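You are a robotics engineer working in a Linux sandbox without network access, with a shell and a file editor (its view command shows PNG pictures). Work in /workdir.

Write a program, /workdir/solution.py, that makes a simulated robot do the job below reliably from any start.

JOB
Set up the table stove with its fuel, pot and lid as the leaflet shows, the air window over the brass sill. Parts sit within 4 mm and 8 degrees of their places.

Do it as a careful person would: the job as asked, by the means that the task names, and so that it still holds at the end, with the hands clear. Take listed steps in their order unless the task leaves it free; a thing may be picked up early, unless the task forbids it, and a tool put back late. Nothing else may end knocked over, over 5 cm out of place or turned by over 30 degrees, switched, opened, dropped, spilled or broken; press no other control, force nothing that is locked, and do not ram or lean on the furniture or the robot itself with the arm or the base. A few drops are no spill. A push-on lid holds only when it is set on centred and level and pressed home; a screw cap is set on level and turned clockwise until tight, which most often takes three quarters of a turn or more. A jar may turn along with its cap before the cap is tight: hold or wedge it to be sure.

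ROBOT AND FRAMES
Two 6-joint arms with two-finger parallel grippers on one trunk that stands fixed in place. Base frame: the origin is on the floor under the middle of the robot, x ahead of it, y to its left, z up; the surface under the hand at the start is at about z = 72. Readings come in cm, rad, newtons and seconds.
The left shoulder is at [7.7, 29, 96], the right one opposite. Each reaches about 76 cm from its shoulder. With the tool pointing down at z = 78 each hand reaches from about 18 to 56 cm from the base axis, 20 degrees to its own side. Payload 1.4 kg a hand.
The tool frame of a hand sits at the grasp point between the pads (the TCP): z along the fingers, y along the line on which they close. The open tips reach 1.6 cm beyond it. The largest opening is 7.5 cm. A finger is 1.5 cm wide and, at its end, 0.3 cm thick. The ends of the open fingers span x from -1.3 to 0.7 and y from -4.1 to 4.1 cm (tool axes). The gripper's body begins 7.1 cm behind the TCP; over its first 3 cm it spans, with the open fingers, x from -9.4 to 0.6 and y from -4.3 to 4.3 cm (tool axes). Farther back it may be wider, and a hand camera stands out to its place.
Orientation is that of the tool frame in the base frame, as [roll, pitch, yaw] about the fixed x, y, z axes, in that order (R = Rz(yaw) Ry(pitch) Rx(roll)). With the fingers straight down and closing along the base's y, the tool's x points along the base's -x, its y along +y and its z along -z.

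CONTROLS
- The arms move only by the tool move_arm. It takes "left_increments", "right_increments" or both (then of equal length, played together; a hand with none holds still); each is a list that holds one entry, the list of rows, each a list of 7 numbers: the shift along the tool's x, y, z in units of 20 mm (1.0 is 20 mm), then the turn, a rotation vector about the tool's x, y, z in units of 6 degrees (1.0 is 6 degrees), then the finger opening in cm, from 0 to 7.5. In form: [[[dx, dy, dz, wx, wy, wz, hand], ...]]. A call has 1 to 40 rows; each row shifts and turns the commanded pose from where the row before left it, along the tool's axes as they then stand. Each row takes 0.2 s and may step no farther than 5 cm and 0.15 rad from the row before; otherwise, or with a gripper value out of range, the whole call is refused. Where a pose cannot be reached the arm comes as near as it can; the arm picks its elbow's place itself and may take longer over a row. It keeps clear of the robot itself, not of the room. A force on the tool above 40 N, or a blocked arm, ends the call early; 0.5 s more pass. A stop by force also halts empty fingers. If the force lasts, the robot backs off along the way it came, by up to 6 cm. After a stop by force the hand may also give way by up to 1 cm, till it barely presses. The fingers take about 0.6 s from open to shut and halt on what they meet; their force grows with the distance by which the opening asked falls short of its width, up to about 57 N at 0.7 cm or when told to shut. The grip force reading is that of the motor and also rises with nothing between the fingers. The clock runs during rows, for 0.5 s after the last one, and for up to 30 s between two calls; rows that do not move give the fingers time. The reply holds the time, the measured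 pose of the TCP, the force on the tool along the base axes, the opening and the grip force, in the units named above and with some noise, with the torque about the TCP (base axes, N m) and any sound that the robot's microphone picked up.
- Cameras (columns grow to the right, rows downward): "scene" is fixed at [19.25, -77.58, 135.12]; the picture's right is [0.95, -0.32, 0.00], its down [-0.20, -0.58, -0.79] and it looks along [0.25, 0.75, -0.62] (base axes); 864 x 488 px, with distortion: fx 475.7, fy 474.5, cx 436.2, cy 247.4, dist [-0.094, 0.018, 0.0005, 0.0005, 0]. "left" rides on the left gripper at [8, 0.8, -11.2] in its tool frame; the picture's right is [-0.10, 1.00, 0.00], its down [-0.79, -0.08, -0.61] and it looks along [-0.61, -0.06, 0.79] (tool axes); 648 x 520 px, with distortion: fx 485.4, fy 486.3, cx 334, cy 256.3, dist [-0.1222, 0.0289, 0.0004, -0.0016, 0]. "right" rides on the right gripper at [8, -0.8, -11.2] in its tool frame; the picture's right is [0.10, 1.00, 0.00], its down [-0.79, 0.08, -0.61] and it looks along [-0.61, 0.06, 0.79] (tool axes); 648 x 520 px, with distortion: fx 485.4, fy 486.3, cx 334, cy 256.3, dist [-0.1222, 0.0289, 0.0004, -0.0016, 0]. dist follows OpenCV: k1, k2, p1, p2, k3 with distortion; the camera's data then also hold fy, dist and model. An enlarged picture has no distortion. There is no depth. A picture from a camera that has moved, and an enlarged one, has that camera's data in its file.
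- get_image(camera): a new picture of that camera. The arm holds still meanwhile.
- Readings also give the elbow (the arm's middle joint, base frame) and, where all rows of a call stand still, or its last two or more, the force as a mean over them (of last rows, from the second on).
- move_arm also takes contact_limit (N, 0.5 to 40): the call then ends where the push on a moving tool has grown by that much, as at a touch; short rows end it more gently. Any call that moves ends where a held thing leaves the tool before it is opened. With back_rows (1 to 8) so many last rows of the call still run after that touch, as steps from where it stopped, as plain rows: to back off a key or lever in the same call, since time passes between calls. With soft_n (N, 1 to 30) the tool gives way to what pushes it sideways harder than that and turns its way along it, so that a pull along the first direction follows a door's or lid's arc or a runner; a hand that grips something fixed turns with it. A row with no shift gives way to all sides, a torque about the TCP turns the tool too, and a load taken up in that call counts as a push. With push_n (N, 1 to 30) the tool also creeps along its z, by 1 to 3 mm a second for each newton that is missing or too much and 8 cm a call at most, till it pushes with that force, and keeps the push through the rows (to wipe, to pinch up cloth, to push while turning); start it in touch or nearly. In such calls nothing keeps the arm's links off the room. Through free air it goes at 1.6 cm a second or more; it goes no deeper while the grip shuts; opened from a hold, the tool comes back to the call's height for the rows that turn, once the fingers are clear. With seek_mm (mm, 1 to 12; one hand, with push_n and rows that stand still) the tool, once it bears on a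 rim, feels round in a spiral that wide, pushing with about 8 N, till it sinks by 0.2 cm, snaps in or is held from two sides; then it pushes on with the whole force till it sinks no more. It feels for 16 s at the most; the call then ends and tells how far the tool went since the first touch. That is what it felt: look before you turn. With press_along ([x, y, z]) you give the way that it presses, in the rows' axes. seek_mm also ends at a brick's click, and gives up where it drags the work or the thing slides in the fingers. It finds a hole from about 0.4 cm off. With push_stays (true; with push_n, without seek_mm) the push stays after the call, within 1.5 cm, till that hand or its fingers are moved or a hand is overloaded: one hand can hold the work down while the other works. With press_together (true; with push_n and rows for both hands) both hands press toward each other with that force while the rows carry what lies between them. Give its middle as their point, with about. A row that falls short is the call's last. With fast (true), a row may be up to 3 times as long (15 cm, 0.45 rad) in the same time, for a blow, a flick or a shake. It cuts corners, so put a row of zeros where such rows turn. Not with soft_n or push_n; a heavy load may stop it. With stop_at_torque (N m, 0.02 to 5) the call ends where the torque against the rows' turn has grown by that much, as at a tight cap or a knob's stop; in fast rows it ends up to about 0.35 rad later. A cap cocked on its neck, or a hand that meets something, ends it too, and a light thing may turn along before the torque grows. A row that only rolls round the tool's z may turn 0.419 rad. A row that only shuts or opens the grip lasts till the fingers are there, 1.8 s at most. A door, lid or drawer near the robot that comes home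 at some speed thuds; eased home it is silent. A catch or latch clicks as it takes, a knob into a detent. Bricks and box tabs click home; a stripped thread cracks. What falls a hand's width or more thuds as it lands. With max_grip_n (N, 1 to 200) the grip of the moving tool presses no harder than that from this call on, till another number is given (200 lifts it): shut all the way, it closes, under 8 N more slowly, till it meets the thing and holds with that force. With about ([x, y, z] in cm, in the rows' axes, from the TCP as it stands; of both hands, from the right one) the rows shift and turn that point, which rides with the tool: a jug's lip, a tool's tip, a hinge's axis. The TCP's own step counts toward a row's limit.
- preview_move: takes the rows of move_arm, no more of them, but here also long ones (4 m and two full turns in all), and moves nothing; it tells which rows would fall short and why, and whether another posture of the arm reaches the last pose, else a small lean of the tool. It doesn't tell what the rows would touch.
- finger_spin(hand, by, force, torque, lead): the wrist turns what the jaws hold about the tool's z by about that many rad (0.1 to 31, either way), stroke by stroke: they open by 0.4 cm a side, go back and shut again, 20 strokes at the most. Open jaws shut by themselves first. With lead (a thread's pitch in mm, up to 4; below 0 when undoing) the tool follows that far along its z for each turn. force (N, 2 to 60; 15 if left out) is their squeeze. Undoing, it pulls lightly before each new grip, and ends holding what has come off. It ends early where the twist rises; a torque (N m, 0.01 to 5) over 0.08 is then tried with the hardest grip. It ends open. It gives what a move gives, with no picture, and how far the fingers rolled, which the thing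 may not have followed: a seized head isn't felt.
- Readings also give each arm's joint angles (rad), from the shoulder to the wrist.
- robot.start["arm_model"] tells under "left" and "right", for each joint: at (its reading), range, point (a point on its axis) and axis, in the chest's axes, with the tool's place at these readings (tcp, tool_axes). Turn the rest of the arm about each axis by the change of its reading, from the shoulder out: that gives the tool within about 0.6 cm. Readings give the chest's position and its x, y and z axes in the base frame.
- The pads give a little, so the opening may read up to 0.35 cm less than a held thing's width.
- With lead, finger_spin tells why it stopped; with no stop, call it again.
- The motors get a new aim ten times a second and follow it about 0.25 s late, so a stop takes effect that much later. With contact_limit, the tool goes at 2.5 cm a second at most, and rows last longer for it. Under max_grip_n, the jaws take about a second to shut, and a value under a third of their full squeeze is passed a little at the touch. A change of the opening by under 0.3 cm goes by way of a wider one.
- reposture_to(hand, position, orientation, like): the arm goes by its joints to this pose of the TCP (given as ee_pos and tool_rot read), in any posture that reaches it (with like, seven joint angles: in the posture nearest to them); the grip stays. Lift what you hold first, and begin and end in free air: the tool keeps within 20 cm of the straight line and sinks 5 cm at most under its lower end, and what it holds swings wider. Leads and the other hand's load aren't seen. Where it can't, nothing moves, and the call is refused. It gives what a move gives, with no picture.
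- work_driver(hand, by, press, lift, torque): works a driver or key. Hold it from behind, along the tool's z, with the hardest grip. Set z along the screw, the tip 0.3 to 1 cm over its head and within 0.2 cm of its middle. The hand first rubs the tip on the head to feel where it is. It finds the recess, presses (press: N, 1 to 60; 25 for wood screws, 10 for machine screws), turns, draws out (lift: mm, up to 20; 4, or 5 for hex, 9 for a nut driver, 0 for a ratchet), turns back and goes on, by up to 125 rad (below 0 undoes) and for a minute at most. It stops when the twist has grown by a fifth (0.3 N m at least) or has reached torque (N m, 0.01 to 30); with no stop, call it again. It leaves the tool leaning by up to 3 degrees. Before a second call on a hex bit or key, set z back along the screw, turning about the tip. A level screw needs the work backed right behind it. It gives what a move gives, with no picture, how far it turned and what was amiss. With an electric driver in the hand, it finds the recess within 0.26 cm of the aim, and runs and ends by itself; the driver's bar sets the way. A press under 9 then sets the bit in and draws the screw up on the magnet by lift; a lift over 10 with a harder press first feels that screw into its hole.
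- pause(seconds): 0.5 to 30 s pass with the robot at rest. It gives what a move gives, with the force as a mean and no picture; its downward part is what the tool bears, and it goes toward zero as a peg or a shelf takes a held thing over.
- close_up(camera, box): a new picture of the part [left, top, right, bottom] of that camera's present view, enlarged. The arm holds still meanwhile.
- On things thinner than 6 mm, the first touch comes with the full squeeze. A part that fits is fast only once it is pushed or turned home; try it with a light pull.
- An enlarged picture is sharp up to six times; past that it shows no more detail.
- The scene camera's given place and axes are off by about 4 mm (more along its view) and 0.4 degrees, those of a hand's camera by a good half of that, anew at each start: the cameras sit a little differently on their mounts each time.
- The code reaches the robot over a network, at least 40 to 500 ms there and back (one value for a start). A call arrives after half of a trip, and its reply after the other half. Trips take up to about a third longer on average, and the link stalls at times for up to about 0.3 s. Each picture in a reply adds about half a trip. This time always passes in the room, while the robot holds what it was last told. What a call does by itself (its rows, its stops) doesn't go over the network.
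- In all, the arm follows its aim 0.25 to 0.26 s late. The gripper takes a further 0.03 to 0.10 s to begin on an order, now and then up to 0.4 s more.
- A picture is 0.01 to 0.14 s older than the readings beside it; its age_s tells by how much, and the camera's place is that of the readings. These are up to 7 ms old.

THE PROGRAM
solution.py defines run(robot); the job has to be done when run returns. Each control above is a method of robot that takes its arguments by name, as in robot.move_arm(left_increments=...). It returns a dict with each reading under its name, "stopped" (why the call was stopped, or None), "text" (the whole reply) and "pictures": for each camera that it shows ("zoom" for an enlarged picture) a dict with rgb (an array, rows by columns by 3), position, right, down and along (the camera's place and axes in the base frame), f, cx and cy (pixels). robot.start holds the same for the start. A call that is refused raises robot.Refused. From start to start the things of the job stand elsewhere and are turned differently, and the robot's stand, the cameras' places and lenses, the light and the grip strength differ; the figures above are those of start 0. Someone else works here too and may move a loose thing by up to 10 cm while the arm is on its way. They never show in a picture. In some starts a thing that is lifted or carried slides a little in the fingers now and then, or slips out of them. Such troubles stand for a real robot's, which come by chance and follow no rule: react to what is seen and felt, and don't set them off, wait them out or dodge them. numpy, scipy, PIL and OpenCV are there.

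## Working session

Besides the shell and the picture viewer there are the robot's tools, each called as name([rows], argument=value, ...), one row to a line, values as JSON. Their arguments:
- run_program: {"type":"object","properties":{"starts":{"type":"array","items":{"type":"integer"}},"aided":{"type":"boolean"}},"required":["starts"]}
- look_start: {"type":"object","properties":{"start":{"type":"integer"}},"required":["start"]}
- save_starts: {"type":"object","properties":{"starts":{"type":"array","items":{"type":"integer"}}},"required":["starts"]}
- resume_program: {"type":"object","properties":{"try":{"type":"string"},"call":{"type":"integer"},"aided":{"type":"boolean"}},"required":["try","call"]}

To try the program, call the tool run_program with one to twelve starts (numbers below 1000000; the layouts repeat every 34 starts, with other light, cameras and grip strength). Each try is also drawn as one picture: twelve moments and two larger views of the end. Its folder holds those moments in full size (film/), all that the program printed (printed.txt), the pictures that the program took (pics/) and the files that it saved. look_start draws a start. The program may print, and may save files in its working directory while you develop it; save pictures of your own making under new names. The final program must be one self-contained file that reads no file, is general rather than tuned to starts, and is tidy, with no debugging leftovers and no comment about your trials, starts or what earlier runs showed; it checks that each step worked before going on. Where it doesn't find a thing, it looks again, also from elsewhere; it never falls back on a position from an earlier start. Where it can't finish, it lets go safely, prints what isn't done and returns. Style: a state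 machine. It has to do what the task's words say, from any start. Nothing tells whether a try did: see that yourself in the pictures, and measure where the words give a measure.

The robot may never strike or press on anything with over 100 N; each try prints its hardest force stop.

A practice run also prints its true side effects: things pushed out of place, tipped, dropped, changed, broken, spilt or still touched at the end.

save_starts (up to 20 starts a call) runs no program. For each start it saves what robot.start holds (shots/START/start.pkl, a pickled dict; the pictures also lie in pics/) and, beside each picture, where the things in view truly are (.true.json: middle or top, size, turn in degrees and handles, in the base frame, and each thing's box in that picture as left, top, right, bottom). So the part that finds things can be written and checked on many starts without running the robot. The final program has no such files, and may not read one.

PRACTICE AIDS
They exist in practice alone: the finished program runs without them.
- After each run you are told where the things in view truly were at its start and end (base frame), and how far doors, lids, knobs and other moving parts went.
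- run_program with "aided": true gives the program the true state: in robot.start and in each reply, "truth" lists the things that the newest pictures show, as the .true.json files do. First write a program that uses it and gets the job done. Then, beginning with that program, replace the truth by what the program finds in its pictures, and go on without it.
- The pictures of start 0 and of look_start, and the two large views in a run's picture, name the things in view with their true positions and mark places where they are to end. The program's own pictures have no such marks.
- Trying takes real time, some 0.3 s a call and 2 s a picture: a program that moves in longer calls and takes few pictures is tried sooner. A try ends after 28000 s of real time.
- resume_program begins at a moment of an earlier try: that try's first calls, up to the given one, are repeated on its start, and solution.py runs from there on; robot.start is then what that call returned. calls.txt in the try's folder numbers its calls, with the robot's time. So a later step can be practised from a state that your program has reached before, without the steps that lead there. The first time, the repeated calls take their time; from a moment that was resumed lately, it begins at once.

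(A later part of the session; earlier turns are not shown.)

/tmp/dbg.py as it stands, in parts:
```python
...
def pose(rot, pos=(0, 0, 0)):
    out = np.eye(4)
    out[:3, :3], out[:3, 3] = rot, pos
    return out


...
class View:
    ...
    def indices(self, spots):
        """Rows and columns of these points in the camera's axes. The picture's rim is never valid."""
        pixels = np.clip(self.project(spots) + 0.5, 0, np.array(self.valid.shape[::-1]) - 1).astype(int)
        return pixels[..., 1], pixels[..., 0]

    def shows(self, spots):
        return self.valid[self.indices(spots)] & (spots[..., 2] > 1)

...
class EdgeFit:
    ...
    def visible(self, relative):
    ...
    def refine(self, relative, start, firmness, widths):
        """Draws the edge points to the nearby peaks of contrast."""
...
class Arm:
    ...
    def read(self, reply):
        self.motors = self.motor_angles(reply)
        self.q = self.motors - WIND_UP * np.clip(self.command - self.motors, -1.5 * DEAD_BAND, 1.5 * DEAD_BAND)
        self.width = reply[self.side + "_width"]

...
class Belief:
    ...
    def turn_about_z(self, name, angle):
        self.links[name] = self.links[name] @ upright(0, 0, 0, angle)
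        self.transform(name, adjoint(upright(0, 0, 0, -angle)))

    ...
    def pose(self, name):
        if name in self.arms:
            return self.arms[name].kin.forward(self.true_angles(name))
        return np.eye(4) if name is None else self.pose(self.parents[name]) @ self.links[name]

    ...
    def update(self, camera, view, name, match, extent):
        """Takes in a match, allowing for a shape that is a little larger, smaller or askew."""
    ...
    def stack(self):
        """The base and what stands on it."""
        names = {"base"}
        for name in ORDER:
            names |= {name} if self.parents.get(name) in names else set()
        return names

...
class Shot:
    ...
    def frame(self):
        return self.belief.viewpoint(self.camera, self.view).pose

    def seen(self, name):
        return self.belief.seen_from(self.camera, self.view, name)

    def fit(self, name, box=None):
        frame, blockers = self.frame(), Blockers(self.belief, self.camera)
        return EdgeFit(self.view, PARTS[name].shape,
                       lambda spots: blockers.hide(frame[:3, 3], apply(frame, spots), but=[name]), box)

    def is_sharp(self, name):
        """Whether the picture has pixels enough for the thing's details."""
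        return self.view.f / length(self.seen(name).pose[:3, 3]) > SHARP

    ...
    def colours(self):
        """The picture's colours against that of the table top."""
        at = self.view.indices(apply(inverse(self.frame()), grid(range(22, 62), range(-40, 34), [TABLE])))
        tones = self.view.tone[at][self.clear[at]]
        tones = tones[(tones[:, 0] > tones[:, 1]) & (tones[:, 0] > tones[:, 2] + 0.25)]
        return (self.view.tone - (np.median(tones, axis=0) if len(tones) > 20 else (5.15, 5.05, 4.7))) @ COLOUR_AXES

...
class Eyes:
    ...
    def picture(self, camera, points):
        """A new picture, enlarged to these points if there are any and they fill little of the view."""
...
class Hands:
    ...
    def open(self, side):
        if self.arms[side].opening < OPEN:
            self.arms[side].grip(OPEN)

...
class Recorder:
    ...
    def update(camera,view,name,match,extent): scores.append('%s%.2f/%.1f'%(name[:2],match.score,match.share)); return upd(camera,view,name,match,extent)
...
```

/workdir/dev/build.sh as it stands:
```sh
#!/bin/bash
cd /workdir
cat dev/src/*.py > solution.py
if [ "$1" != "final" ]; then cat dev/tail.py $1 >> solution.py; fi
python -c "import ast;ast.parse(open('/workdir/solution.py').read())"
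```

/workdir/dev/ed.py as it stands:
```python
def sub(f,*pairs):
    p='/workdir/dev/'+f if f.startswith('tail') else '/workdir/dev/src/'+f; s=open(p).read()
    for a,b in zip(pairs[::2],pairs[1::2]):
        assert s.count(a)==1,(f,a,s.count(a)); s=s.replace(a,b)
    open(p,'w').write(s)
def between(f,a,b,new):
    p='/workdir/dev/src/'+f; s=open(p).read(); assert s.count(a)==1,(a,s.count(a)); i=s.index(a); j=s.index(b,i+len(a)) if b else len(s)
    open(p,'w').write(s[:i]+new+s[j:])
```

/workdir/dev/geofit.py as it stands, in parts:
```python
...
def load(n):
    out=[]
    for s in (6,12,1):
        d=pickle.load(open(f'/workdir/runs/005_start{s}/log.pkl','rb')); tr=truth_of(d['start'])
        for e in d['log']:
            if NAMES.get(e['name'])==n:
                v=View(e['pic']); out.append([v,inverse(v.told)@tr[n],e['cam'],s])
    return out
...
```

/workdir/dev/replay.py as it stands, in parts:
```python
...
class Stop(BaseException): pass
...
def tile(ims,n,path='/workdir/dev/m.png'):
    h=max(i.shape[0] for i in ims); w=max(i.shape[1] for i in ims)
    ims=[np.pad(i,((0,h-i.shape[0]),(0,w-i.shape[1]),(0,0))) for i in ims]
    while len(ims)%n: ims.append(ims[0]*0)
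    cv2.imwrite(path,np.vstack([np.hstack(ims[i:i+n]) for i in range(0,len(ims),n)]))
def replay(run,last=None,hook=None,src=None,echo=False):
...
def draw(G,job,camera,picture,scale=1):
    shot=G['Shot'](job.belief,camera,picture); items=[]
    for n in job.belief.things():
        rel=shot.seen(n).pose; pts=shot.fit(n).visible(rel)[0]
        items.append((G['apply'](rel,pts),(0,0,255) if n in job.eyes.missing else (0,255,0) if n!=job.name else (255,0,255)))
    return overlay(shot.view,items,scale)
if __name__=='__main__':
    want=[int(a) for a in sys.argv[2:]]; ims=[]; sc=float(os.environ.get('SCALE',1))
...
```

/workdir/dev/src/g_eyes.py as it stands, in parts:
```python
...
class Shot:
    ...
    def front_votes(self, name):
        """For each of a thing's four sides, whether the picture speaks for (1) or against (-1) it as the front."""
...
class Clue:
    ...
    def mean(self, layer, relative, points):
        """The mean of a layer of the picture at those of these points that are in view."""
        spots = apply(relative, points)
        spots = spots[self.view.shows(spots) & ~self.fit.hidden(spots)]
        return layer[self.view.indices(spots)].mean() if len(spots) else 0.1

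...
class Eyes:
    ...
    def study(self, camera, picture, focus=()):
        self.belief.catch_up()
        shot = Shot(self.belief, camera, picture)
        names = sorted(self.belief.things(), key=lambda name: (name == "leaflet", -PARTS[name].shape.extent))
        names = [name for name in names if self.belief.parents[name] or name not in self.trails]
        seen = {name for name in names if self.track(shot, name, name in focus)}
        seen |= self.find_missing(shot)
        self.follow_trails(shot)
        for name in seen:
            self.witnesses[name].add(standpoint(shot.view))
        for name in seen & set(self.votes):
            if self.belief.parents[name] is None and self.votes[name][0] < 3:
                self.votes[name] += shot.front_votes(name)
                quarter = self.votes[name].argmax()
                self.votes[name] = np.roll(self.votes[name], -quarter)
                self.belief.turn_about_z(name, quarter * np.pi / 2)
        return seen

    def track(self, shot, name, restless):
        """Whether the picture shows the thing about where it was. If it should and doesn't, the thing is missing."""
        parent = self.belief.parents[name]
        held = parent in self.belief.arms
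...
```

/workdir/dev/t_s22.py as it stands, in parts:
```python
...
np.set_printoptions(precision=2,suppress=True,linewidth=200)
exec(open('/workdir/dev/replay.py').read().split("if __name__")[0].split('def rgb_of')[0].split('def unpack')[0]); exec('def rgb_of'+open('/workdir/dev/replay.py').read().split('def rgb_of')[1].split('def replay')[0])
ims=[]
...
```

```bash
cd /workdir; grep -m1 "  base \[" runs/026_start681/log.txt | cut -c200-; cat > dev/t_votes.py <<'E'
exec(open('/workdir/dev/replay.py').read().split("if __name__")[0])
import types
run=sys.argv[1]; last=int(sys.argv[2]); ims=[]; saved=[]
def hook(G,job,rec,camera,picture):
    shot=G['Shot'](job.belief,camera,picture)
    for name in ('base',):
        if name not in job.belief.links or not shot.is_sharp(name): continue
        looks=G['PARTS'][name].looks; rel=shot.seen(name).pose; fit=shot.fit(name,looks.mark); out=[]
        for q in range(4):
            t=rel@G['upright'](0,0,0,q*np.pi/2); n=len(fit.visible(t)[0])
            out.append('%2d:%5.2f'%(n,fit.refine(t,t,np.eye(6)*1e6,(1.0,)).score) if n>=14 else '   -    ')
        if any('-   ' not in o for o in out):
            print(len(rec.log)-1,camera,'f%.0f'%picture['f'],'yaw %.0f'%(G['yaw_of'](job.belief.pose(name))*57.3),*out,job.eyes.votes[name],flush=True)
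        if len(rec.log)-1 in [int(a) for a in sys.argv[3:]]:
            im=draw(G,job,camera,picture,1.3); cv2.putText(im,'%d %s'%(len(rec.log)-1,camera),(8,22),0,.7,(255,255,0),2); ims.append(im)
replay(run,last,hook,os.environ.get('SRC'))
if ims: tile(ims,2)
E
export OMP_NUM_THREADS=1 OPENBLAS_NUM_THREADS=1; timeout 550 python dev/t_votes.py 026_start681 160 13 139 142 149
```

```text
et [65.6 -7.7  1. ] {'base': array([ 1., -2., -2., -1.]), 'stove': array([ 0., -1., -1., -1.])}
0 right f485 yaw -180    -        -     31: 0.04 19: 0.25 [ 0.  0. -1. -1.]
13 left f485 yaw -89 31: 0.64 31:-0.00 31: 0.20 31: 0.11 [ 1. -2. -2. -1.]
28 right f485 yaw -90    -        -        -     31: 0.06 [ 1. -2. -2. -2.]
31 right f485 yaw -90 19: 0.48    -        -        -     [ 1. -2. -2. -2.]
32 left f826 yaw -90 31: 0.37 15: 0.35 22: 0.16 31: 0.06 [ 1. -3. -3. -3.]
34 right f485 yaw -90 27: 0.51 17: 0.01    -        -     [ 2. -4. -3. -3.]
35 left f835 yaw -90 31: 0.29    -        -     31: 0.08 [ 1. -4. -3. -4.]
43 right f485 yaw -89 31: 0.34 31: 0.07 21: 0.48 17: 0.16 [ 0. -5. -2. -5.]
44 left f835 yaw -89 31: 0.36    -     31: 0.15 31: 0.18 [-1. -5. -3. -6.]
48 right f485 yaw -90 31: 0.24 24: 0.09 29: 0.40 30: 0.24 [-2. -6. -3. -7.]
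49 left f1980 yaw -90 25: 0.35 25: 0.33 31: 0.07 31: 0.18 [-3. -7. -4. -8.]
52 left f485 yaw -89 31: 0.58 31:-0.03 31: 0.25 31: 0.16 [-2. -8. -5. -9.]
56 right f485 yaw -90 31: 0.55 31: 0.13 31:-0.03 31: 0.25 [ -1.  -9.  -6. -10.]
60 left f485 yaw -90 31: 0.56 31: 0.20 31: 0.07 31: 0.13 [  0. -10.  -7. -11.]
63 left f485 yaw -90 31: 0.40 31: 0.22    -        -     [  0. -11.  -7. -11.]
65 left f485 yaw -89 31: 0.38 30: 0.18    -        -     [  0. -12.  -7. -11.]
67 left f485 yaw -89 31: 0.26 23:-0.01    -        -     [ -1. -13.  -7. -11.]
70 left f485 yaw -89 31: 0.39 27: 0.22    -        -     [ -1. -14.  -7. -11.]
74 left f485 yaw -89 31: 0.45    -        -     23: 0.14 [ -1. -14.  -7. -12.]
77 left f485 yaw -90    -     26:-0.03 31: 0.01    -     [ -1. -15.  -8. -12.]
78 right f809 yaw -89 31: 0.28 31: 0.10 31: 0.34 31: 0.03 [ -2. -16.  -9. -13.]
80 left f485 yaw -90 15: 0.32 26: 0.02 31: 0.11    -     [ -3. -17. -10. -13.]
81 right f809 yaw -90 31: 0.28 31: 0.11 27: 0.33 31: 0.02 [ -4. -18. -11. -14.]
86 left f485 yaw -89 31: 0.31 16: 0.23 19: 0.44 25: 0.14 [ -5. -19. -11. -15.]
87 right f809 yaw -90 31: 0.31 31: 0.02 22: 0.21 26: 0.04 [ -6. -20. -12. -16.]
90 left f485 yaw -90 16: 0.32 24: 0.11 31: 0.13    -     [ -7. -21. -13. -16.]
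91 right f809 yaw -90 31: 0.35 31: 0.10 29: 0.27 31: 0.02 [ -8. -22. -14. -17.]
95 left f485 yaw -90 31: 0.24 16: 0.23 18: 0.40 25: 0.11 [ -9. -23. -14. -18.]
96 right f806 yaw -90 31: 0.33 31: 0.07 22: 0.31 26: 0.05 [-10. -24. -15. -19.]
99 left f485 yaw -90 18: 0.39 24: 0.06 31: 0.10    -     [-10. -25. -16. -19.]
100 right f809 yaw -90 31: 0.32 31: 0.05 31: 0.32 31: 0.00 [-11. -26. -17. -20.]
107 left f485 yaw -89 31: 0.31 16: 0.25 20: 0.41 24: 0.10 [-12. -27. -17. -21.]
108 right f809 yaw -89 31: 0.31 31: 0.08 22: 0.36 26: 0.01 [-13. -28. -18. -22.]
111 left f485 yaw -89 19: 0.40 23: 0.12 31: 0.10    -     [-13. -29. -19. -22.]
112 right f809 yaw -89 31: 0.33 31: 0.07 31: 0.30 30: 0.04 [-14. -30. -20. -23.]
119 left f485 yaw -89 24: 0.35 22: 0.40 24: 0.19 17: 0.05 [-15. -30. -21. -24.]
120 right f809 yaw -89 31: 0.30 31: 0.04 26: 0.39 31: 0.02 [-16. -31. -21. -25.]
123 left f485 yaw -90 14: 0.48 25: 0.07 31: 0.07    -     [-16. -32. -22. -25.]
124 right f809 yaw -89 31: 0.33 31: 0.10 31: 0.33 31: 0.04 [-17. -33. -23. -26.]
129 left f485 yaw -89 31: 0.35 16: 0.22 19: 0.42 26: 0.09 [-18. -34. -23. -27.]
130 right f809 yaw -89 31: 0.31 31: 0.06 22: 0.30 26: 0.03 [-19. -35. -24. -28.]
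134 left f485 yaw -89    -     19: 0.03 22: 0.01    -     [-19. -36. -25. -28.]
135 right f2475 yaw -89    -        -     21: 0.33 16: 0.02 [-19. -36. -25. -28.]
139 left f485 yaw -89 31: 0.55 28: 0.00 18: 0.15 31: 0.05 [-18. -37. -26. -29.]
142 right f485 yaw -89 31: 0.53 31: 0.07 31:-0.06 16: 0.18 [-17. -38. -27. -30.]
146 left f485 yaw -89 31: 0.57    -     31: 0.01 31: 0.13 [-16. -38. -28. -31.]
149 right f485 yaw -89 31: 0.48 31: 0.19    -     31:-0.03 [-15. -39. -28. -32.]
152 left f485 yaw -90 31: 0.48 31: 0.22    -     31: 0.35 [-14. -40. -28. -33.]
155 right f485 yaw -89 30: 0.53 31: 0.21    -     31: 0.20 [-13. -41. -28. -34.]
158 left f485 yaw -89 31: 0.56 29:-0.01 18: 0.25 31: 0.12 [-12. -42. -29. -35.]
stop: end
```

```bash
cd /workdir; cat > dev/t_votes2.py <<'E'
exec(open('/workdir/dev/replay.py').read().split("if __name__")[0])
import inspect
for run in sys.argv[1:]:
    rows=[]
    def hook(G,job,rec,camera,picture):
        focus=inspect.stack()[2].frame.f_locals['focus']
        shot=G['Shot'](job.belief,camera,picture)
        if job.belief.parents.get('stove')=='base': raise Stop('stove on')
        for name in ('base','stove'):
            if name not in job.belief.links or not shot.is_sharp(name) or job.belief.parents[name] or name not in inspect.stack()[2].frame.f_locals['r']: continue
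            if name not in rec.truth: continue
            looks=G['PARTS'][name].looks; rel=shot.seen(name).pose; fit=shot.fit(name,looks.mark)
            for q in range(4):
                t=rel@G['upright'](0,0,0,q*np.pi/2); n=len(fit.visible(t)[0])
                if n<looks.mark_points: continue
                true=abs(G['wrap'](G['yaw_of'](job.belief.pose(name))+q*np.pi/2-rec.truth[name]['yaw']/57.3))<.7
                sp=G['apply'](t,G['grid'](np.linspace(-1.3,1.3,5),(-5.7,-5.2),[2.8])); sp=sp[shot.view.shows(sp)&~fit.hidden(sp)]
                blue=np.median(shot.colours[...,1][shot.view.indices(sp)]) if len(sp)>3 else np.nan
                rows.append((run,len(rec.log)-1,name,bool(focus),true,n,fit.refine(t,t,np.eye(6)*1e6,(1.0,)).score,blue,shot.view.f/G['length'](rel[:3,3])))
    replay(run,None,hook)
    pickle.dump(rows,open(f'/workdir/dev/fallen/votes_{run}.pkl','wb'))
E
export OMP_NUM_THREADS=1 OPENBLAS_NUM_THREADS=1
(timeout 560 python dev/t_votes2.py 026_start682 026_start685 026_start698 025_start355 025_start349 026_start696 025_start343 > /tmp/a.txt 2>&1 &)
timeout 560 python dev/t_votes2.py 026_start684 026_start693 026_start694 025_start352 025_start357 026_start701 025_start346 2>&1 | tail -8; tail -5 /tmp/a.txt
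grep -h "^  base \[" runs/02[2-6]*/log.txt | grep -o "{.*" | sed 's/array//g' | sort | uniq -c | sort -rn | head -50
```

```text
stop: stove on
stop: stove on
stop: stove on
stop: stove on
stop: stove on
stop: stove on
stop: stove on
      1 {'base': ([ 3., -3., -2., -3.]), 'stove': ([ 3.,  0., -1., -2.])}
      1 {'base': ([ 3., -3., -2., -1.]), 'stove': ([ 1., -2., -3.,  0.])}
      1 {'base': ([ 3., -3., -1., -1.]), 'stove': ([ 2.,  0., -2., -1.])}
      1 {'base': ([ 3., -2., -2., -2.]), 'stove': ([ 1., -1., -2.,  0.])}
      1 {'base': ([ 3., -2., -1., -3.]), 'stove': ([ 2., -2., -2.,  0.])}
      1 {'base': ([ 3., -1., -2., -2.]), 'stove': ([ 0., -1., -2., -1.])}
      1 {'base': ([ 3., -1., -2., -1.]), 'stove': ([ 3., -1., -1., -2.])}
      1 {'base': ([ 2., -4., -2., -2.]), 'stove': ([ 0., -1., -1., -2.])}
      1 {'base': ([ 2., -3., -3., -4.]), 'stove': ([ 0., -3., -1., -2.])}
      1 {'base': ([ 2., -3., -3., -2.]), 'stove': ([ 1., -2., -1., -1.])}
      1 {'base': ([ 2., -3., -2., -2.]), 'stove': ([ 1., -1., -2.,  0.])}
      1 {'base': ([ 2., -2., -4., -4.]), 'stove': ([ 1., -1., -3., -1.])}
      1 {'base': ([ 2., -2., -3., -3.]), 'stove': ([ 1., -1., -1.,  0.])}
      1 {'base': ([ 2., -2., -2., -3.]), 'stove': ([ 1.,  0., -1., -2.])}
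      1 {'base': ([ 2., -2., -1., -1.]), 'stove': ([ 1., -2., -1., -1.])}
      1 {'base': ([ 2., -2., -1.,  0.]), 'stove': ([1., 0., 0., 0.])}
      1 {'base': ([ 2., -2., -1.,  0.]), 'stove': ([ 1., -1., -1., -1.])}
      1 {'base': ([ 2., -1., -2., -2.]), 'stove': ([ 1., -1., -1.,  0.])}
      1 {'base': ([ 2., -1., -2., -2.]), 'stove': ([ 1., -1.,  0.,  0.])}
      1 {'base': ([ 2., -1., -2., -2.]), 'stove': ([ 0., -2., -2., -1.])}
      1 {'base': ([ 2., -1., -1., -2.]), 'stove': ([ 0., -1., -1., -2.])}
      1 {'base': ([ 1., -3., -2., -1.]), 'stove': ([ 1., -2., -1., -2.])}
      1 {'base': ([ 1., -2., -2., -1.]), 'stove': ([ 1., -1., -2., -1.])}
      1 {'base': ([ 1., -2., -2., -1.]), 'stove': ([ 0., -1., -1., -1.])}
      1 {'base': ([ 1., -2., -2.,  0.]), 'stove': ([ 1.,  0., -1., -1.])}
      1 {'base': ([ 1., -2., -1., -1.]), 'stove': ([ 2., -1.,  0., -1.])}
      1 {'base': ([ 1., -2., -1., -1.]), 'stove': ([ 0., -3., -1., -1.])}
      1 {'base': ([ 1., -1., -2., -1.]), 'stove': ([ 2., -1., -1., -1.])}
      1 {'base': ([ 1., -1., -1., -2.]), 'stove': ([ 2.,  0., -1., -1.])}
      1 {'base': ([ 1., -1., -1., -1.]), 'stove': ([ 1., -1., -2.,  0.])}
      1 {'base': ([ 1., -1., -1.,  0.]), 'stove': ([ 2.,  0., -1., -1.])}
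      1 {'base': ([ 0., -1., -2., -1.]), 'stove': ([ 1., -1., -2.,  0.])}
      1 {'base': ([ 0., -1., -1., -1.]), 'stove': ([ 1., -2., -1.,  0.])}
      1 {'base': ([ 0., -1., -1., -1.]), 'stove': ([ 1., -1., -2.,  0.])}
```

```bash
cd /workdir; pgrep -f t_votes2; ls dev/fallen/votes_* | wc -l; python - <<'E'
import pickle,glob,numpy as np
np.set_printoptions(precision=2,suppress=True,linewidth=200)
R=sum((pickle.load(open(f,'rb')) for f in glob.glob('/workdir/dev/fallen/votes_*.pkl')),[])
for name in('base','stove'):
  for focus in(False,True):
    for true in(True,False):
        v=np.array([r[6:8] for r in R if r[2:5]==(name,focus,true)])
        if len(v):
            b=v[:,1][np.isfinite(v[:,1])]
            print(name,'focus' if focus else 'search','TRUE ' if true else 'false',len(v),'score',np.percentile(v[:,0],[0,5,25,50,75,95,100]),'+%d -%d'%((v[:,0]>.48).sum(),(v[:,0]<.36).sum()),'blue',np.percentile(b,[0,5,50,95,100]) if name=='base' else '',len(b))
E
```

```text
14
base search TRUE  46 score [0.5  0.53 0.59 0.62 0.71 0.74 0.75] +46 -0 blue [-0.42 -0.4  -0.04  0.43  0.45] 46
base search false 124 score [-0.11 -0.04  0.04  0.09  0.17  0.27  0.4 ] +0 -123 blue [0.52 0.65 0.78 0.88 0.94] 124
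base focus TRUE  354 score [0.02 0.27 0.4  0.47 0.55 0.65 0.76] +170 -66 blue [-0.44 -0.31  0.06  0.5   0.76] 350
base focus false 977 score [-0.13 -0.03  0.05  0.12  0.2   0.31  0.5 ] +1 -957 blue [0.29 0.57 0.75 0.91 1.02] 960
stove search TRUE  22 score [0.52 0.53 0.6  0.65 0.68 0.72 0.77] +22 -0 blue  22
stove search false 58 score [0.   0.09 0.15 0.2  0.29 0.35 0.39] +0 -56 blue  58
stove focus TRUE  48 score [0.49 0.58 0.66 0.69 0.71 0.75 0.77] +48 -0 blue  48
stove focus false 217 score [0.03 0.05 0.11 0.14 0.19 0.28 0.34] +0 -217 blue  217
```

```bash
cd /workdir; cat > /tmp/e.py <<'E'
exec(open('/workdir/dev/ed.py').read())
sub('g_eyes.py','''        for name in seen & set(self.votes):
            if self.belief.parents[name] is None and self.votes[name][0] < 3:
                self.votes[name] += shot.front_votes(name)
                quarter = self.votes[name].argmax()
                self.votes[name] = np.roll(self.votes[name], -quarter)
                self.belief.turn_about_z(name, quarter * np.pi / 2)
        return seen
''','''        for name in seen & set(self.votes):
            if not focus and self.belief.parents[name] is None:  # only an overview shows the marks well
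                self.count_votes(name, shot.front_votes(name))
        return seen

    def count_votes(self, name, news):
        """Turns the thing's likeliest side to the front. A mark that was seen counts even where it is missed later."""
        votes = self.votes[name] + np.where(self.votes[name] > 0, news.clip(0), news)
        self.votes[name] = np.roll(votes, -votes.argmax())
        self.belief.turn_about_z(name, votes.argmax() * np.pi / 2)
''')
E
python /tmp/e.py; dev/build.sh final; python dev/t_unused.py; python - <<'E'
import pickle,glob,numpy as np
np.set_printoptions(precision=2,suppress=True,linewidth=200)
N={'slate stove base':'base','round ash pan':'pan','brass fire cup':'cup','blue fuel tablet':'tablet','clay stove':'stove','iron cross trivet':'trivet','black stew pot':'pot','wooden pot lid':'lid'}
rows=[]
for f in sorted(glob.glob('/workdir/runs/02[2456]*/record.pkl')+glob.glob('/workdir/runs/018*/record.pkl')):
    T={}
    for n,k,r in pickle.load(open(f,'rb')):
        if isinstance(r,dict):
            t=r.get('truth') or []
            t=t.get('things',[]) if isinstance(t,dict) else t
            T.update({N[x['name']]:np.array(x['centre']) for x in t if x['name'] in N})
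    d=np.array([(T[n]-T['base'])[:2] for n in list(N.values())[1:]])
    if np.abs(d).max()<2: rows.append(d)
    if 0.25<np.linalg.norm(d,axis=1).max()<2: print(f.split('/')[-2],d.ravel())
r=np.array(rows); n=np.linalg.norm(r,axis=2); print(len(r),'mean',n.mean(0),'max',n.max(0)); print('bias',r.mean(0).ravel())
E
grep -A12 "^LOWER \[.lid" runs/026_start702/log.txt | grep "look\|^[A-Z]" | cut -c1-170 | tail -14; grep -A4 "^CHECK \[.\(pot\|trivet\|stove\)" runs/026_start702/log.txt | grep "look.*rel" | cut -c1-170
```

```text
arg outline eye 240
default never used viewpoints bearing
default never used viewpoints other_goal
default never used viewpoints sight
022_start16 [ 0.   0.   0.1  0.   0.2  0.1  0.1 -0.1  0.1 -0.1  0.2 -0.2  0.2 -0.2]
026_start702 [ 0.1  0.   0.1  0.   0.2  0.1  0.   0.   0.1 -0.1  0.1 -0.2  0.1 -0.3]
41 mean [0.06 0.05 0.15 0.06 0.09 0.15 0.15] max [0.14 0.14 0.22 0.14 0.22 0.28 0.32]
bias [ 0.03 -0.02  0.04 -0.01  0.11  0.    0.01 -0.03  0.02 -0.05  0.02 -0.1  -0.01 -0.07]
ALIGN ['lid'] call 411 t=1168 real=1778
   look 413 right f485 li0.58/0.7 le0.67/0.2   rel [ 0.11 -0.17 15.73] true [-0.1 -0.3 15.6] tilt 0.4/0
   look 414 left f871 po0.65/0.5 li0.51/0.9   rel [ 0.04 -0.2  15.69] true [-0.1 -0.3 15.6] tilt 0.4/0
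LOWER ['lid'] call 415 t=1177 real=1792
   look 418 right f485 li0.57/0.7 le0.65/0.3   rel [ 0.14 -0.11 14.63] true [ 0.1 -0.3 14.6] tilt 0.3/1
   look 419 left f868 po0.76/0.2 li0.59/0.8   rel [ 0.1  -0.17 14.64] true [ 0.1 -0.3 14.6] tilt 0.2/1
RELEASE ['lid'] call 419 t=1181 real=1803
CHECK ['lid'] call 422 t=1188 real=1810
   look 423 right f485 li0.65/0.6 le0.63/0.3   rel [ 0.04 -0.2  14.66] true [ 0.1 -0.3 14.5] tilt 0.3/0
   look 424 left f1309 li0.55/0.9   rel [ 0.08 -0.18 14.63] true [ 0.1 -0.3 14.5] tilt 0.2/0
FIND ['lid'] call 424 t=1188 real=1813
REVIEW ['lid'] call 424 t=1188 real=1813
   look 427 left f485 st0.66/0.4 po0.70/0.2 li0.52/0.9 ta0.45/0.3 le0.51/0.3  
   look 430 right f485 st0.70/0.3 po0.72/0.2 li0.61/0.8 le0.56/0.6  
   look 252 right f485 st0.65/0.6 po0.72/0.4 cu0.58/0.5 ta0.67/0.8   rel [-0.04 -0.1   3.34] true [0.  0.  3.4] tilt 0.2/0
   look 253 left f920 ba0.37/0.4 st0.64/0.7 po0.61/0.4   rel [ 0.   -0.1   3.33] true [0.  0.  3.4] tilt 0.2/0
   look 346 right f485 st0.66/0.4 tr0.59/0.9 cu0.48/0.4 ta0.65/0.4 le0.69/0.2   rel [ 0.04 -0.15  7.47] true [ 0.1 -0.1  7.5] tilt 0.2/0
   look 347 left f1691 st0.61/0.3 tr0.65/0.9   rel [ 0.05 -0.15  7.48] true [ 0.1 -0.1  7.5] tilt 0.2/0
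   look 379 right f485 po0.67/0.5   rel [ 0.14 -0.27 10.56] true [ 0.1 -0.2 10.5] tilt 0.2/0
   look 380 left f1209 st0.63/0.2 po0.56/0.9 ta0.51/0.2   rel [ 0.1  -0.18 10.46] true [ 0.1 -0.2 10.5] tilt 0.2/0
```

```bash
cd /workdir; grep -c Recorder solution.py; wc -l solution.py; ls runs | tail -20; python -c "import ast;ast.parse(open('solution.py').read())"; cat dev/build.sh
```

```text
0
2316 solution.py
025_start349
025_start350
025_start351
025_start352
025_start355
025_start357
025_start359
025_start360
026_start680
026_start681
026_start682
026_start684
026_start685
026_start693
026_start694
026_start696
026_start698
026_start701
026_start702
026_start703
#!/bin/bash
cd /workdir
cat dev/src/*.py > solution.py
if [ "$1" != "final" ]; then cat dev/tail.py $1 >> solution.py; fi
python -c "import ast;ast.parse(open('/workdir/solution.py').read())"
```

run_program(starts=[681,24,25,26,27,28,29,30,31,32,33], aided=false)

```text
start 681: the program ran to its end; ended at 581 s after 269 calls; force stops 0; side effects: none; picture: runs/027_start681/film.png
truly, at the start (base frame, cm): slate stove base middle [54.3, -4.7, 74.3], turned -90.0 degrees; round ash pan middle [37.2, 17.3, 72.9], turned -59.0 degrees; brass fire cup middle [35.7, 27.4, 73.5], turned 92.0 degrees; blue fuel tablet middle [53.0, 33.8, 73.2], turned 114.0 degrees; clay stove middle [53.3, 15.9, 76.1], turned -108.0 degrees; iron cross trivet middle [34.3, -4.4, 72.8], turned -45.0 degrees; black stew pot middle [55.5, -24.6, 74.9], turned -89.0 degrees; wooden pot lid middle [37.4, -31.3, 73.9], turned -103.0 degrees; leaflet middle [74.8, -7.6, 85.3], turned -89.0 degrees
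truly, at the end (base frame, cm): slate stove base middle [54.3, -4.7, 74.3], turned -90.0 degrees; round ash pan middle [54.4, -4.7, 74.5], turned -59.0 degrees; brass fire cup middle [54.4, -4.7, 76.9], turned 108.0 degrees; blue fuel tablet middle [54.5, -4.6, 78.6], turned 115.0 degrees; clay stove middle [54.3, -4.6, 77.7], turned -89.0 degrees; iron cross trivet middle [54.3, -4.6, 81.8], turned -89.0 degrees; black stew pot middle [54.2, -4.7, 84.8], turned -87.0 degrees; wooden pot lid middle [54.3, -4.4, 88.8], turned -89.0 degrees
The stove is set up.

start 24: the program ran to its end; ended at 665 s after 283 calls; force stops 0; side effects: none; picture: runs/027_start24/film.png
truly, at the start (base frame, cm): slate stove base middle [44.7, 1.1, 74.3], turned 76.0 degrees; round ash pan middle [27.6, 7.5, 72.9], turned -97.0 degrees; brass fire cup middle [27.2, 29.3, 73.5], turned 168.0 degrees; blue fuel tablet middle [27.6, 21.0, 73.2], turned 29.0 degrees; clay stove middle [42.9, 21.2, 76.1], turned -12.0 degrees; iron cross trivet middle [24.8, -8.3, 72.8], turned 2.0 degrees; black stew pot middle [47.6, -28.8, 74.9], turned -101.0 degrees; wooden pot lid middle [26.8, -32.1, 73.9], turned 120.0 degrees; leaflet middle [70.6, -6.7, 85.3], turned -85.0 degrees
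truly, at the end (base frame, cm): slate stove base middle [44.7, 1.1, 74.3], turned 76.0 degrees; round ash pan middle [44.7, 1.1, 74.5], turned -110.0 degrees; brass fire cup middle [44.7, 1.2, 76.9], turned -176.0 degrees; blue fuel tablet middle [44.8, 1.2, 78.6], turned 15.0 degrees; clay stove middle [44.7, 1.1, 77.7], turned 76.0 degrees; iron cross trivet middle [44.6, 1.2, 81.8], turned 76.0 degrees; black stew pot middle [44.6, 1.1, 84.8], turned -99.0 degrees; wooden pot lid middle [44.7, 1.1, 88.8], turned -104.0 degrees
Trouble in CARRY: stopped in row 8 (right hand): the held thing left the tool; the commanded pose is now the measured one
The stove is set up.

start 25: the program ran to its end; ended at 542 s after 260 calls; force stops 0; side effects: none; picture: runs/027_start25/film.png
truly, at the start (base frame, cm): slate stove base middle [51.6, -2.2, 74.3], turned -91.0 degrees; round ash pan middle [39.2, 16.6, 72.9], turned -115.0 degrees; brass fire cup middle [38.4, 29.5, 73.5], turned 39.0 degrees; blue fuel tablet middle [51.6, 13.8, 73.2], turned 121.0 degrees; clay stove middle [55.9, 26.7, 76.1], turned -143.0 degrees; iron cross trivet middle [34.2, -0.2, 72.8], turned 173.0 degrees; black stew pot middle [58.0, -24.3, 74.9], turned -94.0 degrees; wooden pot lid middle [35.2, -22.3, 73.9], turned -177.0 degrees
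truly, at the end (base frame, cm): slate stove base middle [51.6, -2.2, 74.3], turned -91.0 degrees; round ash pan middle [51.7, -2.2, 74.5], turned -114.0 degrees; brass fire cup middle [51.7, -2.2, 76.9], turned 39.0 degrees; blue fuel tablet middle [51.8, -2.2, 78.6], turned 92.0 degrees; clay stove middle [51.5, -2.2, 77.7], turned -91.0 degrees; iron cross trivet middle [51.5, -2.3, 81.8], turned 179.0 degrees; black stew pot middle [51.6, -2.3, 84.8], turned -91.0 degrees; wooden pot lid middle [51.5, -2.2, 88.8], turned -90.0 degrees
The stove is set up.

start 26: the program ran to its end; ended at 716 s after 307 calls; force stops 0; side effects: none; picture: runs/027_start26/film.png
truly, at the start (base frame, cm): slate stove base middle [50.1, 0.8, 74.3], turned -88.0 degrees; round ash pan middle [37.9, 34.3, 72.9], turned -81.0 degrees; brass fire cup middle [63.9, 33.2, 73.5], turned 15.0 degrees; blue fuel tablet middle [31.1, 18.0, 73.2], turned -28.0 degrees; clay stove middle [49.5, 20.1, 76.1], turned -75.0 degrees; iron cross trivet middle [30.7, -0.4, 72.8], turned -55.0 degrees; black stew pot middle [51.0, -25.2, 74.9], turned 101.0 degrees; wooden pot lid middle [31.3, -22.5, 73.9], turned -23.0 degrees
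truly, at the end (base frame, cm): slate stove base middle [50.1, 0.8, 74.3], turned -88.0 degrees; round ash pan middle [50.1, 0.7, 74.5], turned -73.0 degrees; brass fire cup middle [50.1, 0.8, 76.9], turned 4.0 degrees; blue fuel tablet middle [50.1, 0.9, 78.6], turned -37.0 degrees; clay stove middle [50.2, 0.8, 77.7], turned -88.0 degrees; iron cross trivet middle [50.3, 0.7, 81.8], turned -88.0 degrees; black stew pot middle [50.2, 0.6, 84.8], turned 104.0 degrees; wooden pot lid middle [50.2, 0.7, 88.8], turned 91.0 degrees
The stove is set up.

start 27: the program ran to its end; ended at 293 s after 105 calls; force stops 0; side effects: none; picture: runs/027_start27/film.png
truly, at the start (base frame, cm): slate stove base middle [55.6, -13.0, 74.3], turned -88.0 degrees; round ash pan middle [37.4, 6.0, 72.9], turned 26.0 degrees; brass fire cup middle [40.1, 18.8, 73.5], turned -103.0 degrees; blue fuel tablet middle [64.2, 11.7, 73.2], turned 94.0 degrees; clay stove middle [52.9, 9.3, 76.1], turned -19.0 degrees; iron cross trivet middle [36.4, -11.9, 72.8], turned -64.0 degrees; black stew pot middle [55.8, -37.7, 74.9], turned -108.0 degrees; wooden pot lid middle [36.7, -40.2, 73.9], turned 96.0 degrees
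truly, at the end (base frame, cm): slate stove base middle [55.6, -13.0, 74.3], turned -88.0 degrees; round ash pan middle [55.6, -13.0, 74.5], turned 28.0 degrees; brass fire cup middle [55.6, -13.0, 76.9], turned -116.0 degrees; blue fuel tablet middle [64.2, 11.7, 73.2], turned 94.0 degrees; clay stove middle [52.9, 9.3, 76.1], turned -19.0 degrees; iron cross trivet middle [36.4, -11.9, 72.8], turned -64.0 degrees; black stew pot middle [55.8, -37.7, 74.9], turned -108.0 degrees; wooden pot lid middle [36.7, -40.2, 73.9], turned 96.0 degrees
Trouble in PLAN: no grip takes the tablet to its place
Trouble in PLAN: no grip takes the tablet to its place
Trouble in PLAN: no grip takes the tablet to its place
Trouble in PLAN: no grip takes the tablet to its place
Not done: tablet, stove, trivet, pot, lid

start 28: the program ran to its end; ended at 716 s after 278 calls; force stops 0; side effects: none; picture: runs/027_start28/film.png
truly, at the start (base frame, cm): slate stove base middle [45.6, -8.6, 74.3], turned -92.0 degrees; round ash pan middle [23.8, 11.8, 72.9], turned 7.0 degrees; brass fire cup middle [30.5, 23.8, 73.5], turned 179.0 degrees; blue fuel tablet middle [22.3, -7.4, 73.2], turned -67.0 degrees; clay stove middle [47.2, 18.2, 76.1], turned 155.0 degrees; iron cross trivet middle [27.8, -19.0, 72.8], turned 178.0 degrees; black stew pot middle [45.7, -34.1, 74.9], turned 174.0 degrees; wooden pot lid middle [27.2, -39.7, 73.9], turned 66.0 degrees; leaflet middle [70.7, -13.0, 85.3], turned -92.0 degrees
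truly, at the end (base frame, cm): slate stove base middle [45.6, -8.6, 74.3], turned -92.0 degrees; brass fire cup middle [45.7, -8.6, 76.9], turned 178.0 degrees; blue fuel tablet middle [45.7, -8.6, 78.6], turned -98.0 degrees; clay stove middle [45.6, -8.6, 77.7], turned -92.0 degrees; iron cross trivet middle [45.6, -8.7, 81.8], turned 178.0 degrees; black stew pot middle [45.7, -8.8, 84.8], turned 173.0 degrees; wooden pot lid middle [45.7, -8.6, 88.8], turned -92.0 degrees
The stove is set up.

start 29: the program ran to its end; ended at 865 s after 417 calls; force stops 0; side effects: none; picture: runs/027_start29/film.png
truly, at the start (base frame, cm): slate stove base middle [55.7, -17.1, 74.3], turned -178.0 degrees; round ash pan middle [36.4, 6.7, 72.9], turned 168.0 degrees; brass fire cup middle [63.0, 19.6, 73.5], turned 77.0 degrees; blue fuel tablet middle [44.8, 24.5, 73.2], turned -108.0 degrees; clay stove middle [53.0, 6.5, 76.1], turned -163.0 degrees; iron cross trivet middle [33.8, -21.9, 72.8], turned -35.0 degrees; black stew pot middle [55.2, -39.4, 74.9], turned 160.0 degrees; wooden pot lid middle [34.0, -39.7, 73.9], turned -178.0 degrees
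truly, at the end (base frame, cm): slate stove base middle [55.7, -17.1, 74.3], turned -177.0 degrees; round ash pan middle [55.7, -17.1, 74.5], turned 171.0 degrees; brass fire cup middle [55.8, -17.1, 76.9], turned 81.0 degrees; blue fuel tablet middle [55.9, -17.0, 78.6], turned -105.0 degrees; clay stove middle [55.7, -17.1, 77.7], turned -177.0 degrees; iron cross trivet middle [55.7, -17.1, 81.8], turned -87.0 degrees; black stew pot middle [55.8, -17.2, 84.8], turned 164.0 degrees; wooden pot lid middle [55.8, -17.0, 88.8], turned -176.0 degrees
Trouble in ALIGN: the stove does not go in
The stove is set up.

start 30: the program ran to its end; ended at 673 s after 293 calls; force stops 0; side effects: none; picture: runs/027_start30/film.png
truly, at the start (base frame, cm): slate stove base middle [47.4, -8.6, 74.3], turned -88.0 degrees; round ash pan middle [31.5, 11.0, 72.9], turned 108.0 degrees; brass fire cup middle [51.3, 26.7, 73.5], turned -121.0 degrees; blue fuel tablet middle [25.9, 23.5, 73.2], turned 10.0 degrees; clay stove middle [48.1, 13.3, 76.1], turned -133.0 degrees; iron cross trivet middle [30.0, -10.0, 72.8], turned -48.0 degrees; black stew pot middle [51.4, -27.8, 74.9], turned -97.0 degrees; wooden pot lid middle [31.9, -33.6, 73.9], turned -126.0 degrees; leaflet middle [72.7, 4.6, 85.3], turned -102.0 degrees
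truly, at the end (base frame, cm): slate stove base middle [47.4, -8.6, 74.3], turned -88.0 degrees; round ash pan middle [47.4, -8.6, 74.5], turned 110.0 degrees; brass fire cup middle [47.5, -8.6, 76.9], turned -119.0 degrees; blue fuel tablet middle [47.5, -8.6, 78.6], turned -33.0 degrees; clay stove middle [47.5, -8.6, 77.7], turned -87.0 degrees; iron cross trivet middle [47.5, -8.6, 81.8], turned -88.0 degrees; black stew pot middle [47.5, -8.6, 84.8], turned -96.0 degrees; wooden pot lid middle [47.4, -8.6, 88.8], turned -88.0 degrees
The stove is set up.

start 31: the program ran to its end; ended at 1166 s after 385 calls; force stops 0; side effects: none; picture: runs/027_start31/film.png
truly, at the start (base frame, cm): slate stove base middle [44.2, -2.2, 74.3], turned -89.0 degrees; round ash pan middle [25.1, 12.0, 72.9], turned 171.0 degrees; brass fire cup middle [28.7, 22.3, 73.5], turned -148.0 degrees; blue fuel tablet middle [29.1, 33.6, 73.2], turned 45.0 degrees; clay stove middle [44.8, 21.7, 76.1], turned -163.0 degrees; iron cross trivet middle [24.6, -6.3, 72.8], turned -46.0 degrees; black stew pot middle [47.5, -26.6, 74.9], turned -85.0 degrees; wooden pot lid middle [28.2, -27.0, 73.9], turned 75.0 degrees; leaflet middle [68.8, 5.2, 85.3], turned -78.0 degrees
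truly, at the end (base frame, cm): slate stove base middle [44.2, -2.2, 74.3], turned -89.0 degrees; round ash pan middle [44.3, -2.2, 74.5], turned 171.0 degrees; brass fire cup middle [44.3, -2.2, 76.9], turned -148.0 degrees; blue fuel tablet middle [44.3, -2.2, 78.6], turned 63.0 degrees; clay stove middle [44.2, -2.2, 77.7], turned -90.0 degrees; iron cross trivet middle [44.2, -2.2, 81.8], turned 0.0 degrees; black stew pot middle [44.2, -2.1, 84.8], turned -83.0 degrees; wooden pot lid middle [44.3, -2.0, 88.8], turned 91.0 degrees
Trouble in CARRY: stopped in row 10 (right hand): the held thing left the tool; the commanded pose is now the measured one
Trouble in CARRY: stopped in row 9 (right hand): the held thing left the tool; the commanded pose is now the measured one
Trouble in LOWER: the lid has slid in the fingers
The stove is set up.

start 32: the program ran to its end; ended at 786 s after 242 calls; force stops 0; side effects: none; picture: runs/027_start32/film.png
truly, at the start (base frame, cm): slate stove base middle [55.0, -9.6, 74.3], turned -102.0 degrees; round ash pan middle [36.3, 7.9, 72.9], turned -108.0 degrees; brass fire cup middle [50.0, 21.8, 73.5], turned 163.0 degrees; blue fuel tablet middle [38.0, 17.8, 73.2], turned -153.0 degrees; clay stove middle [51.2, 9.2, 76.1], turned 97.0 degrees; iron cross trivet middle [34.6, -15.0, 72.8], turned -43.0 degrees; black stew pot middle [57.3, -31.6, 74.9], turned 104.0 degrees; wooden pot lid middle [37.3, -44.1, 73.9], turned -116.0 degrees
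truly, at the end (base frame, cm): slate stove base middle [55.0, -9.6, 74.3], turned -102.0 degrees; round ash pan middle [55.0, -9.6, 74.5], turned -105.0 degrees; brass fire cup middle [61.4, -14.2, 76.0], turned -82.0 degrees; blue fuel tablet middle [38.0, 17.8, 73.2], turned -153.0 degrees; clay stove middle [51.2, 9.2, 76.1], turned 97.0 degrees; iron cross trivet middle [34.6, -15.0, 72.8], turned -43.0 degrees; black stew pot middle [57.3, -31.6, 74.9], turned 104.0 degrees; wooden pot lid middle [37.3, -44.1, 73.9], turned -116.0 degrees
Trouble in ALIGN: the cup does not go in
Trouble in ALIGN: something is in the cup's way
Trouble in RECOVER: the left arm is held up
Trouble in CARRY: there is no clear route
Trouble in RELEASE: row 1 (row 1: the arm is stretched; short by 0.6 cm and 0.017 rad)
Trouble in PLAN: no grip takes the cup to its place
Trouble in PLAN: no grip takes the cup to its place
Trouble in PLAN: no grip takes the cup to its place
Trouble in PLAN: no grip takes the cup to its place
Not done: cup, tablet, stove, trivet, pot, lid

start 33: the program ran to its end; ended at 716 s after 335 calls; force stops 0; side effects: none; picture: runs/027_start33/film.png
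truly, at the start (base frame, cm): slate stove base middle [44.1, -0.8, 74.3], turned -85.0 degrees; round ash pan middle [27.6, 16.2, 72.9], turned 99.0 degrees; brass fire cup middle [35.3, 32.2, 73.5], turned 141.0 degrees; blue fuel tablet middle [22.1, 30.2, 73.2], turned 67.0 degrees; clay stove middle [47.2, 23.7, 76.1], turned 6.0 degrees; iron cross trivet middle [24.5, -3.9, 72.8], turned -48.0 degrees; black stew pot middle [46.1, -24.3, 74.9], turned 145.0 degrees; wooden pot lid middle [27.2, -27.3, 73.9], turned 2.0 degrees; leaflet middle [68.7, 7.1, 85.3], turned -93.0 degrees
truly, at the end (base frame, cm): slate stove base middle [44.1, -0.8, 74.3], turned -85.0 degrees; round ash pan middle [44.1, -0.8, 74.5], turned 88.0 degrees; brass fire cup middle [44.1, -0.7, 76.9], turned 149.0 degrees; blue fuel tablet middle [44.2, -0.7, 78.6], turned 72.0 degrees; clay stove middle [44.2, -0.7, 77.7], turned -85.0 degrees; iron cross trivet middle [44.2, -0.7, 81.8], turned 5.0 degrees; black stew pot middle [44.2, -0.8, 84.8], turned 150.0 degrees; wooden pot lid middle [44.2, -0.8, 88.8], turned 95.0 degrees
The stove is set up.
```

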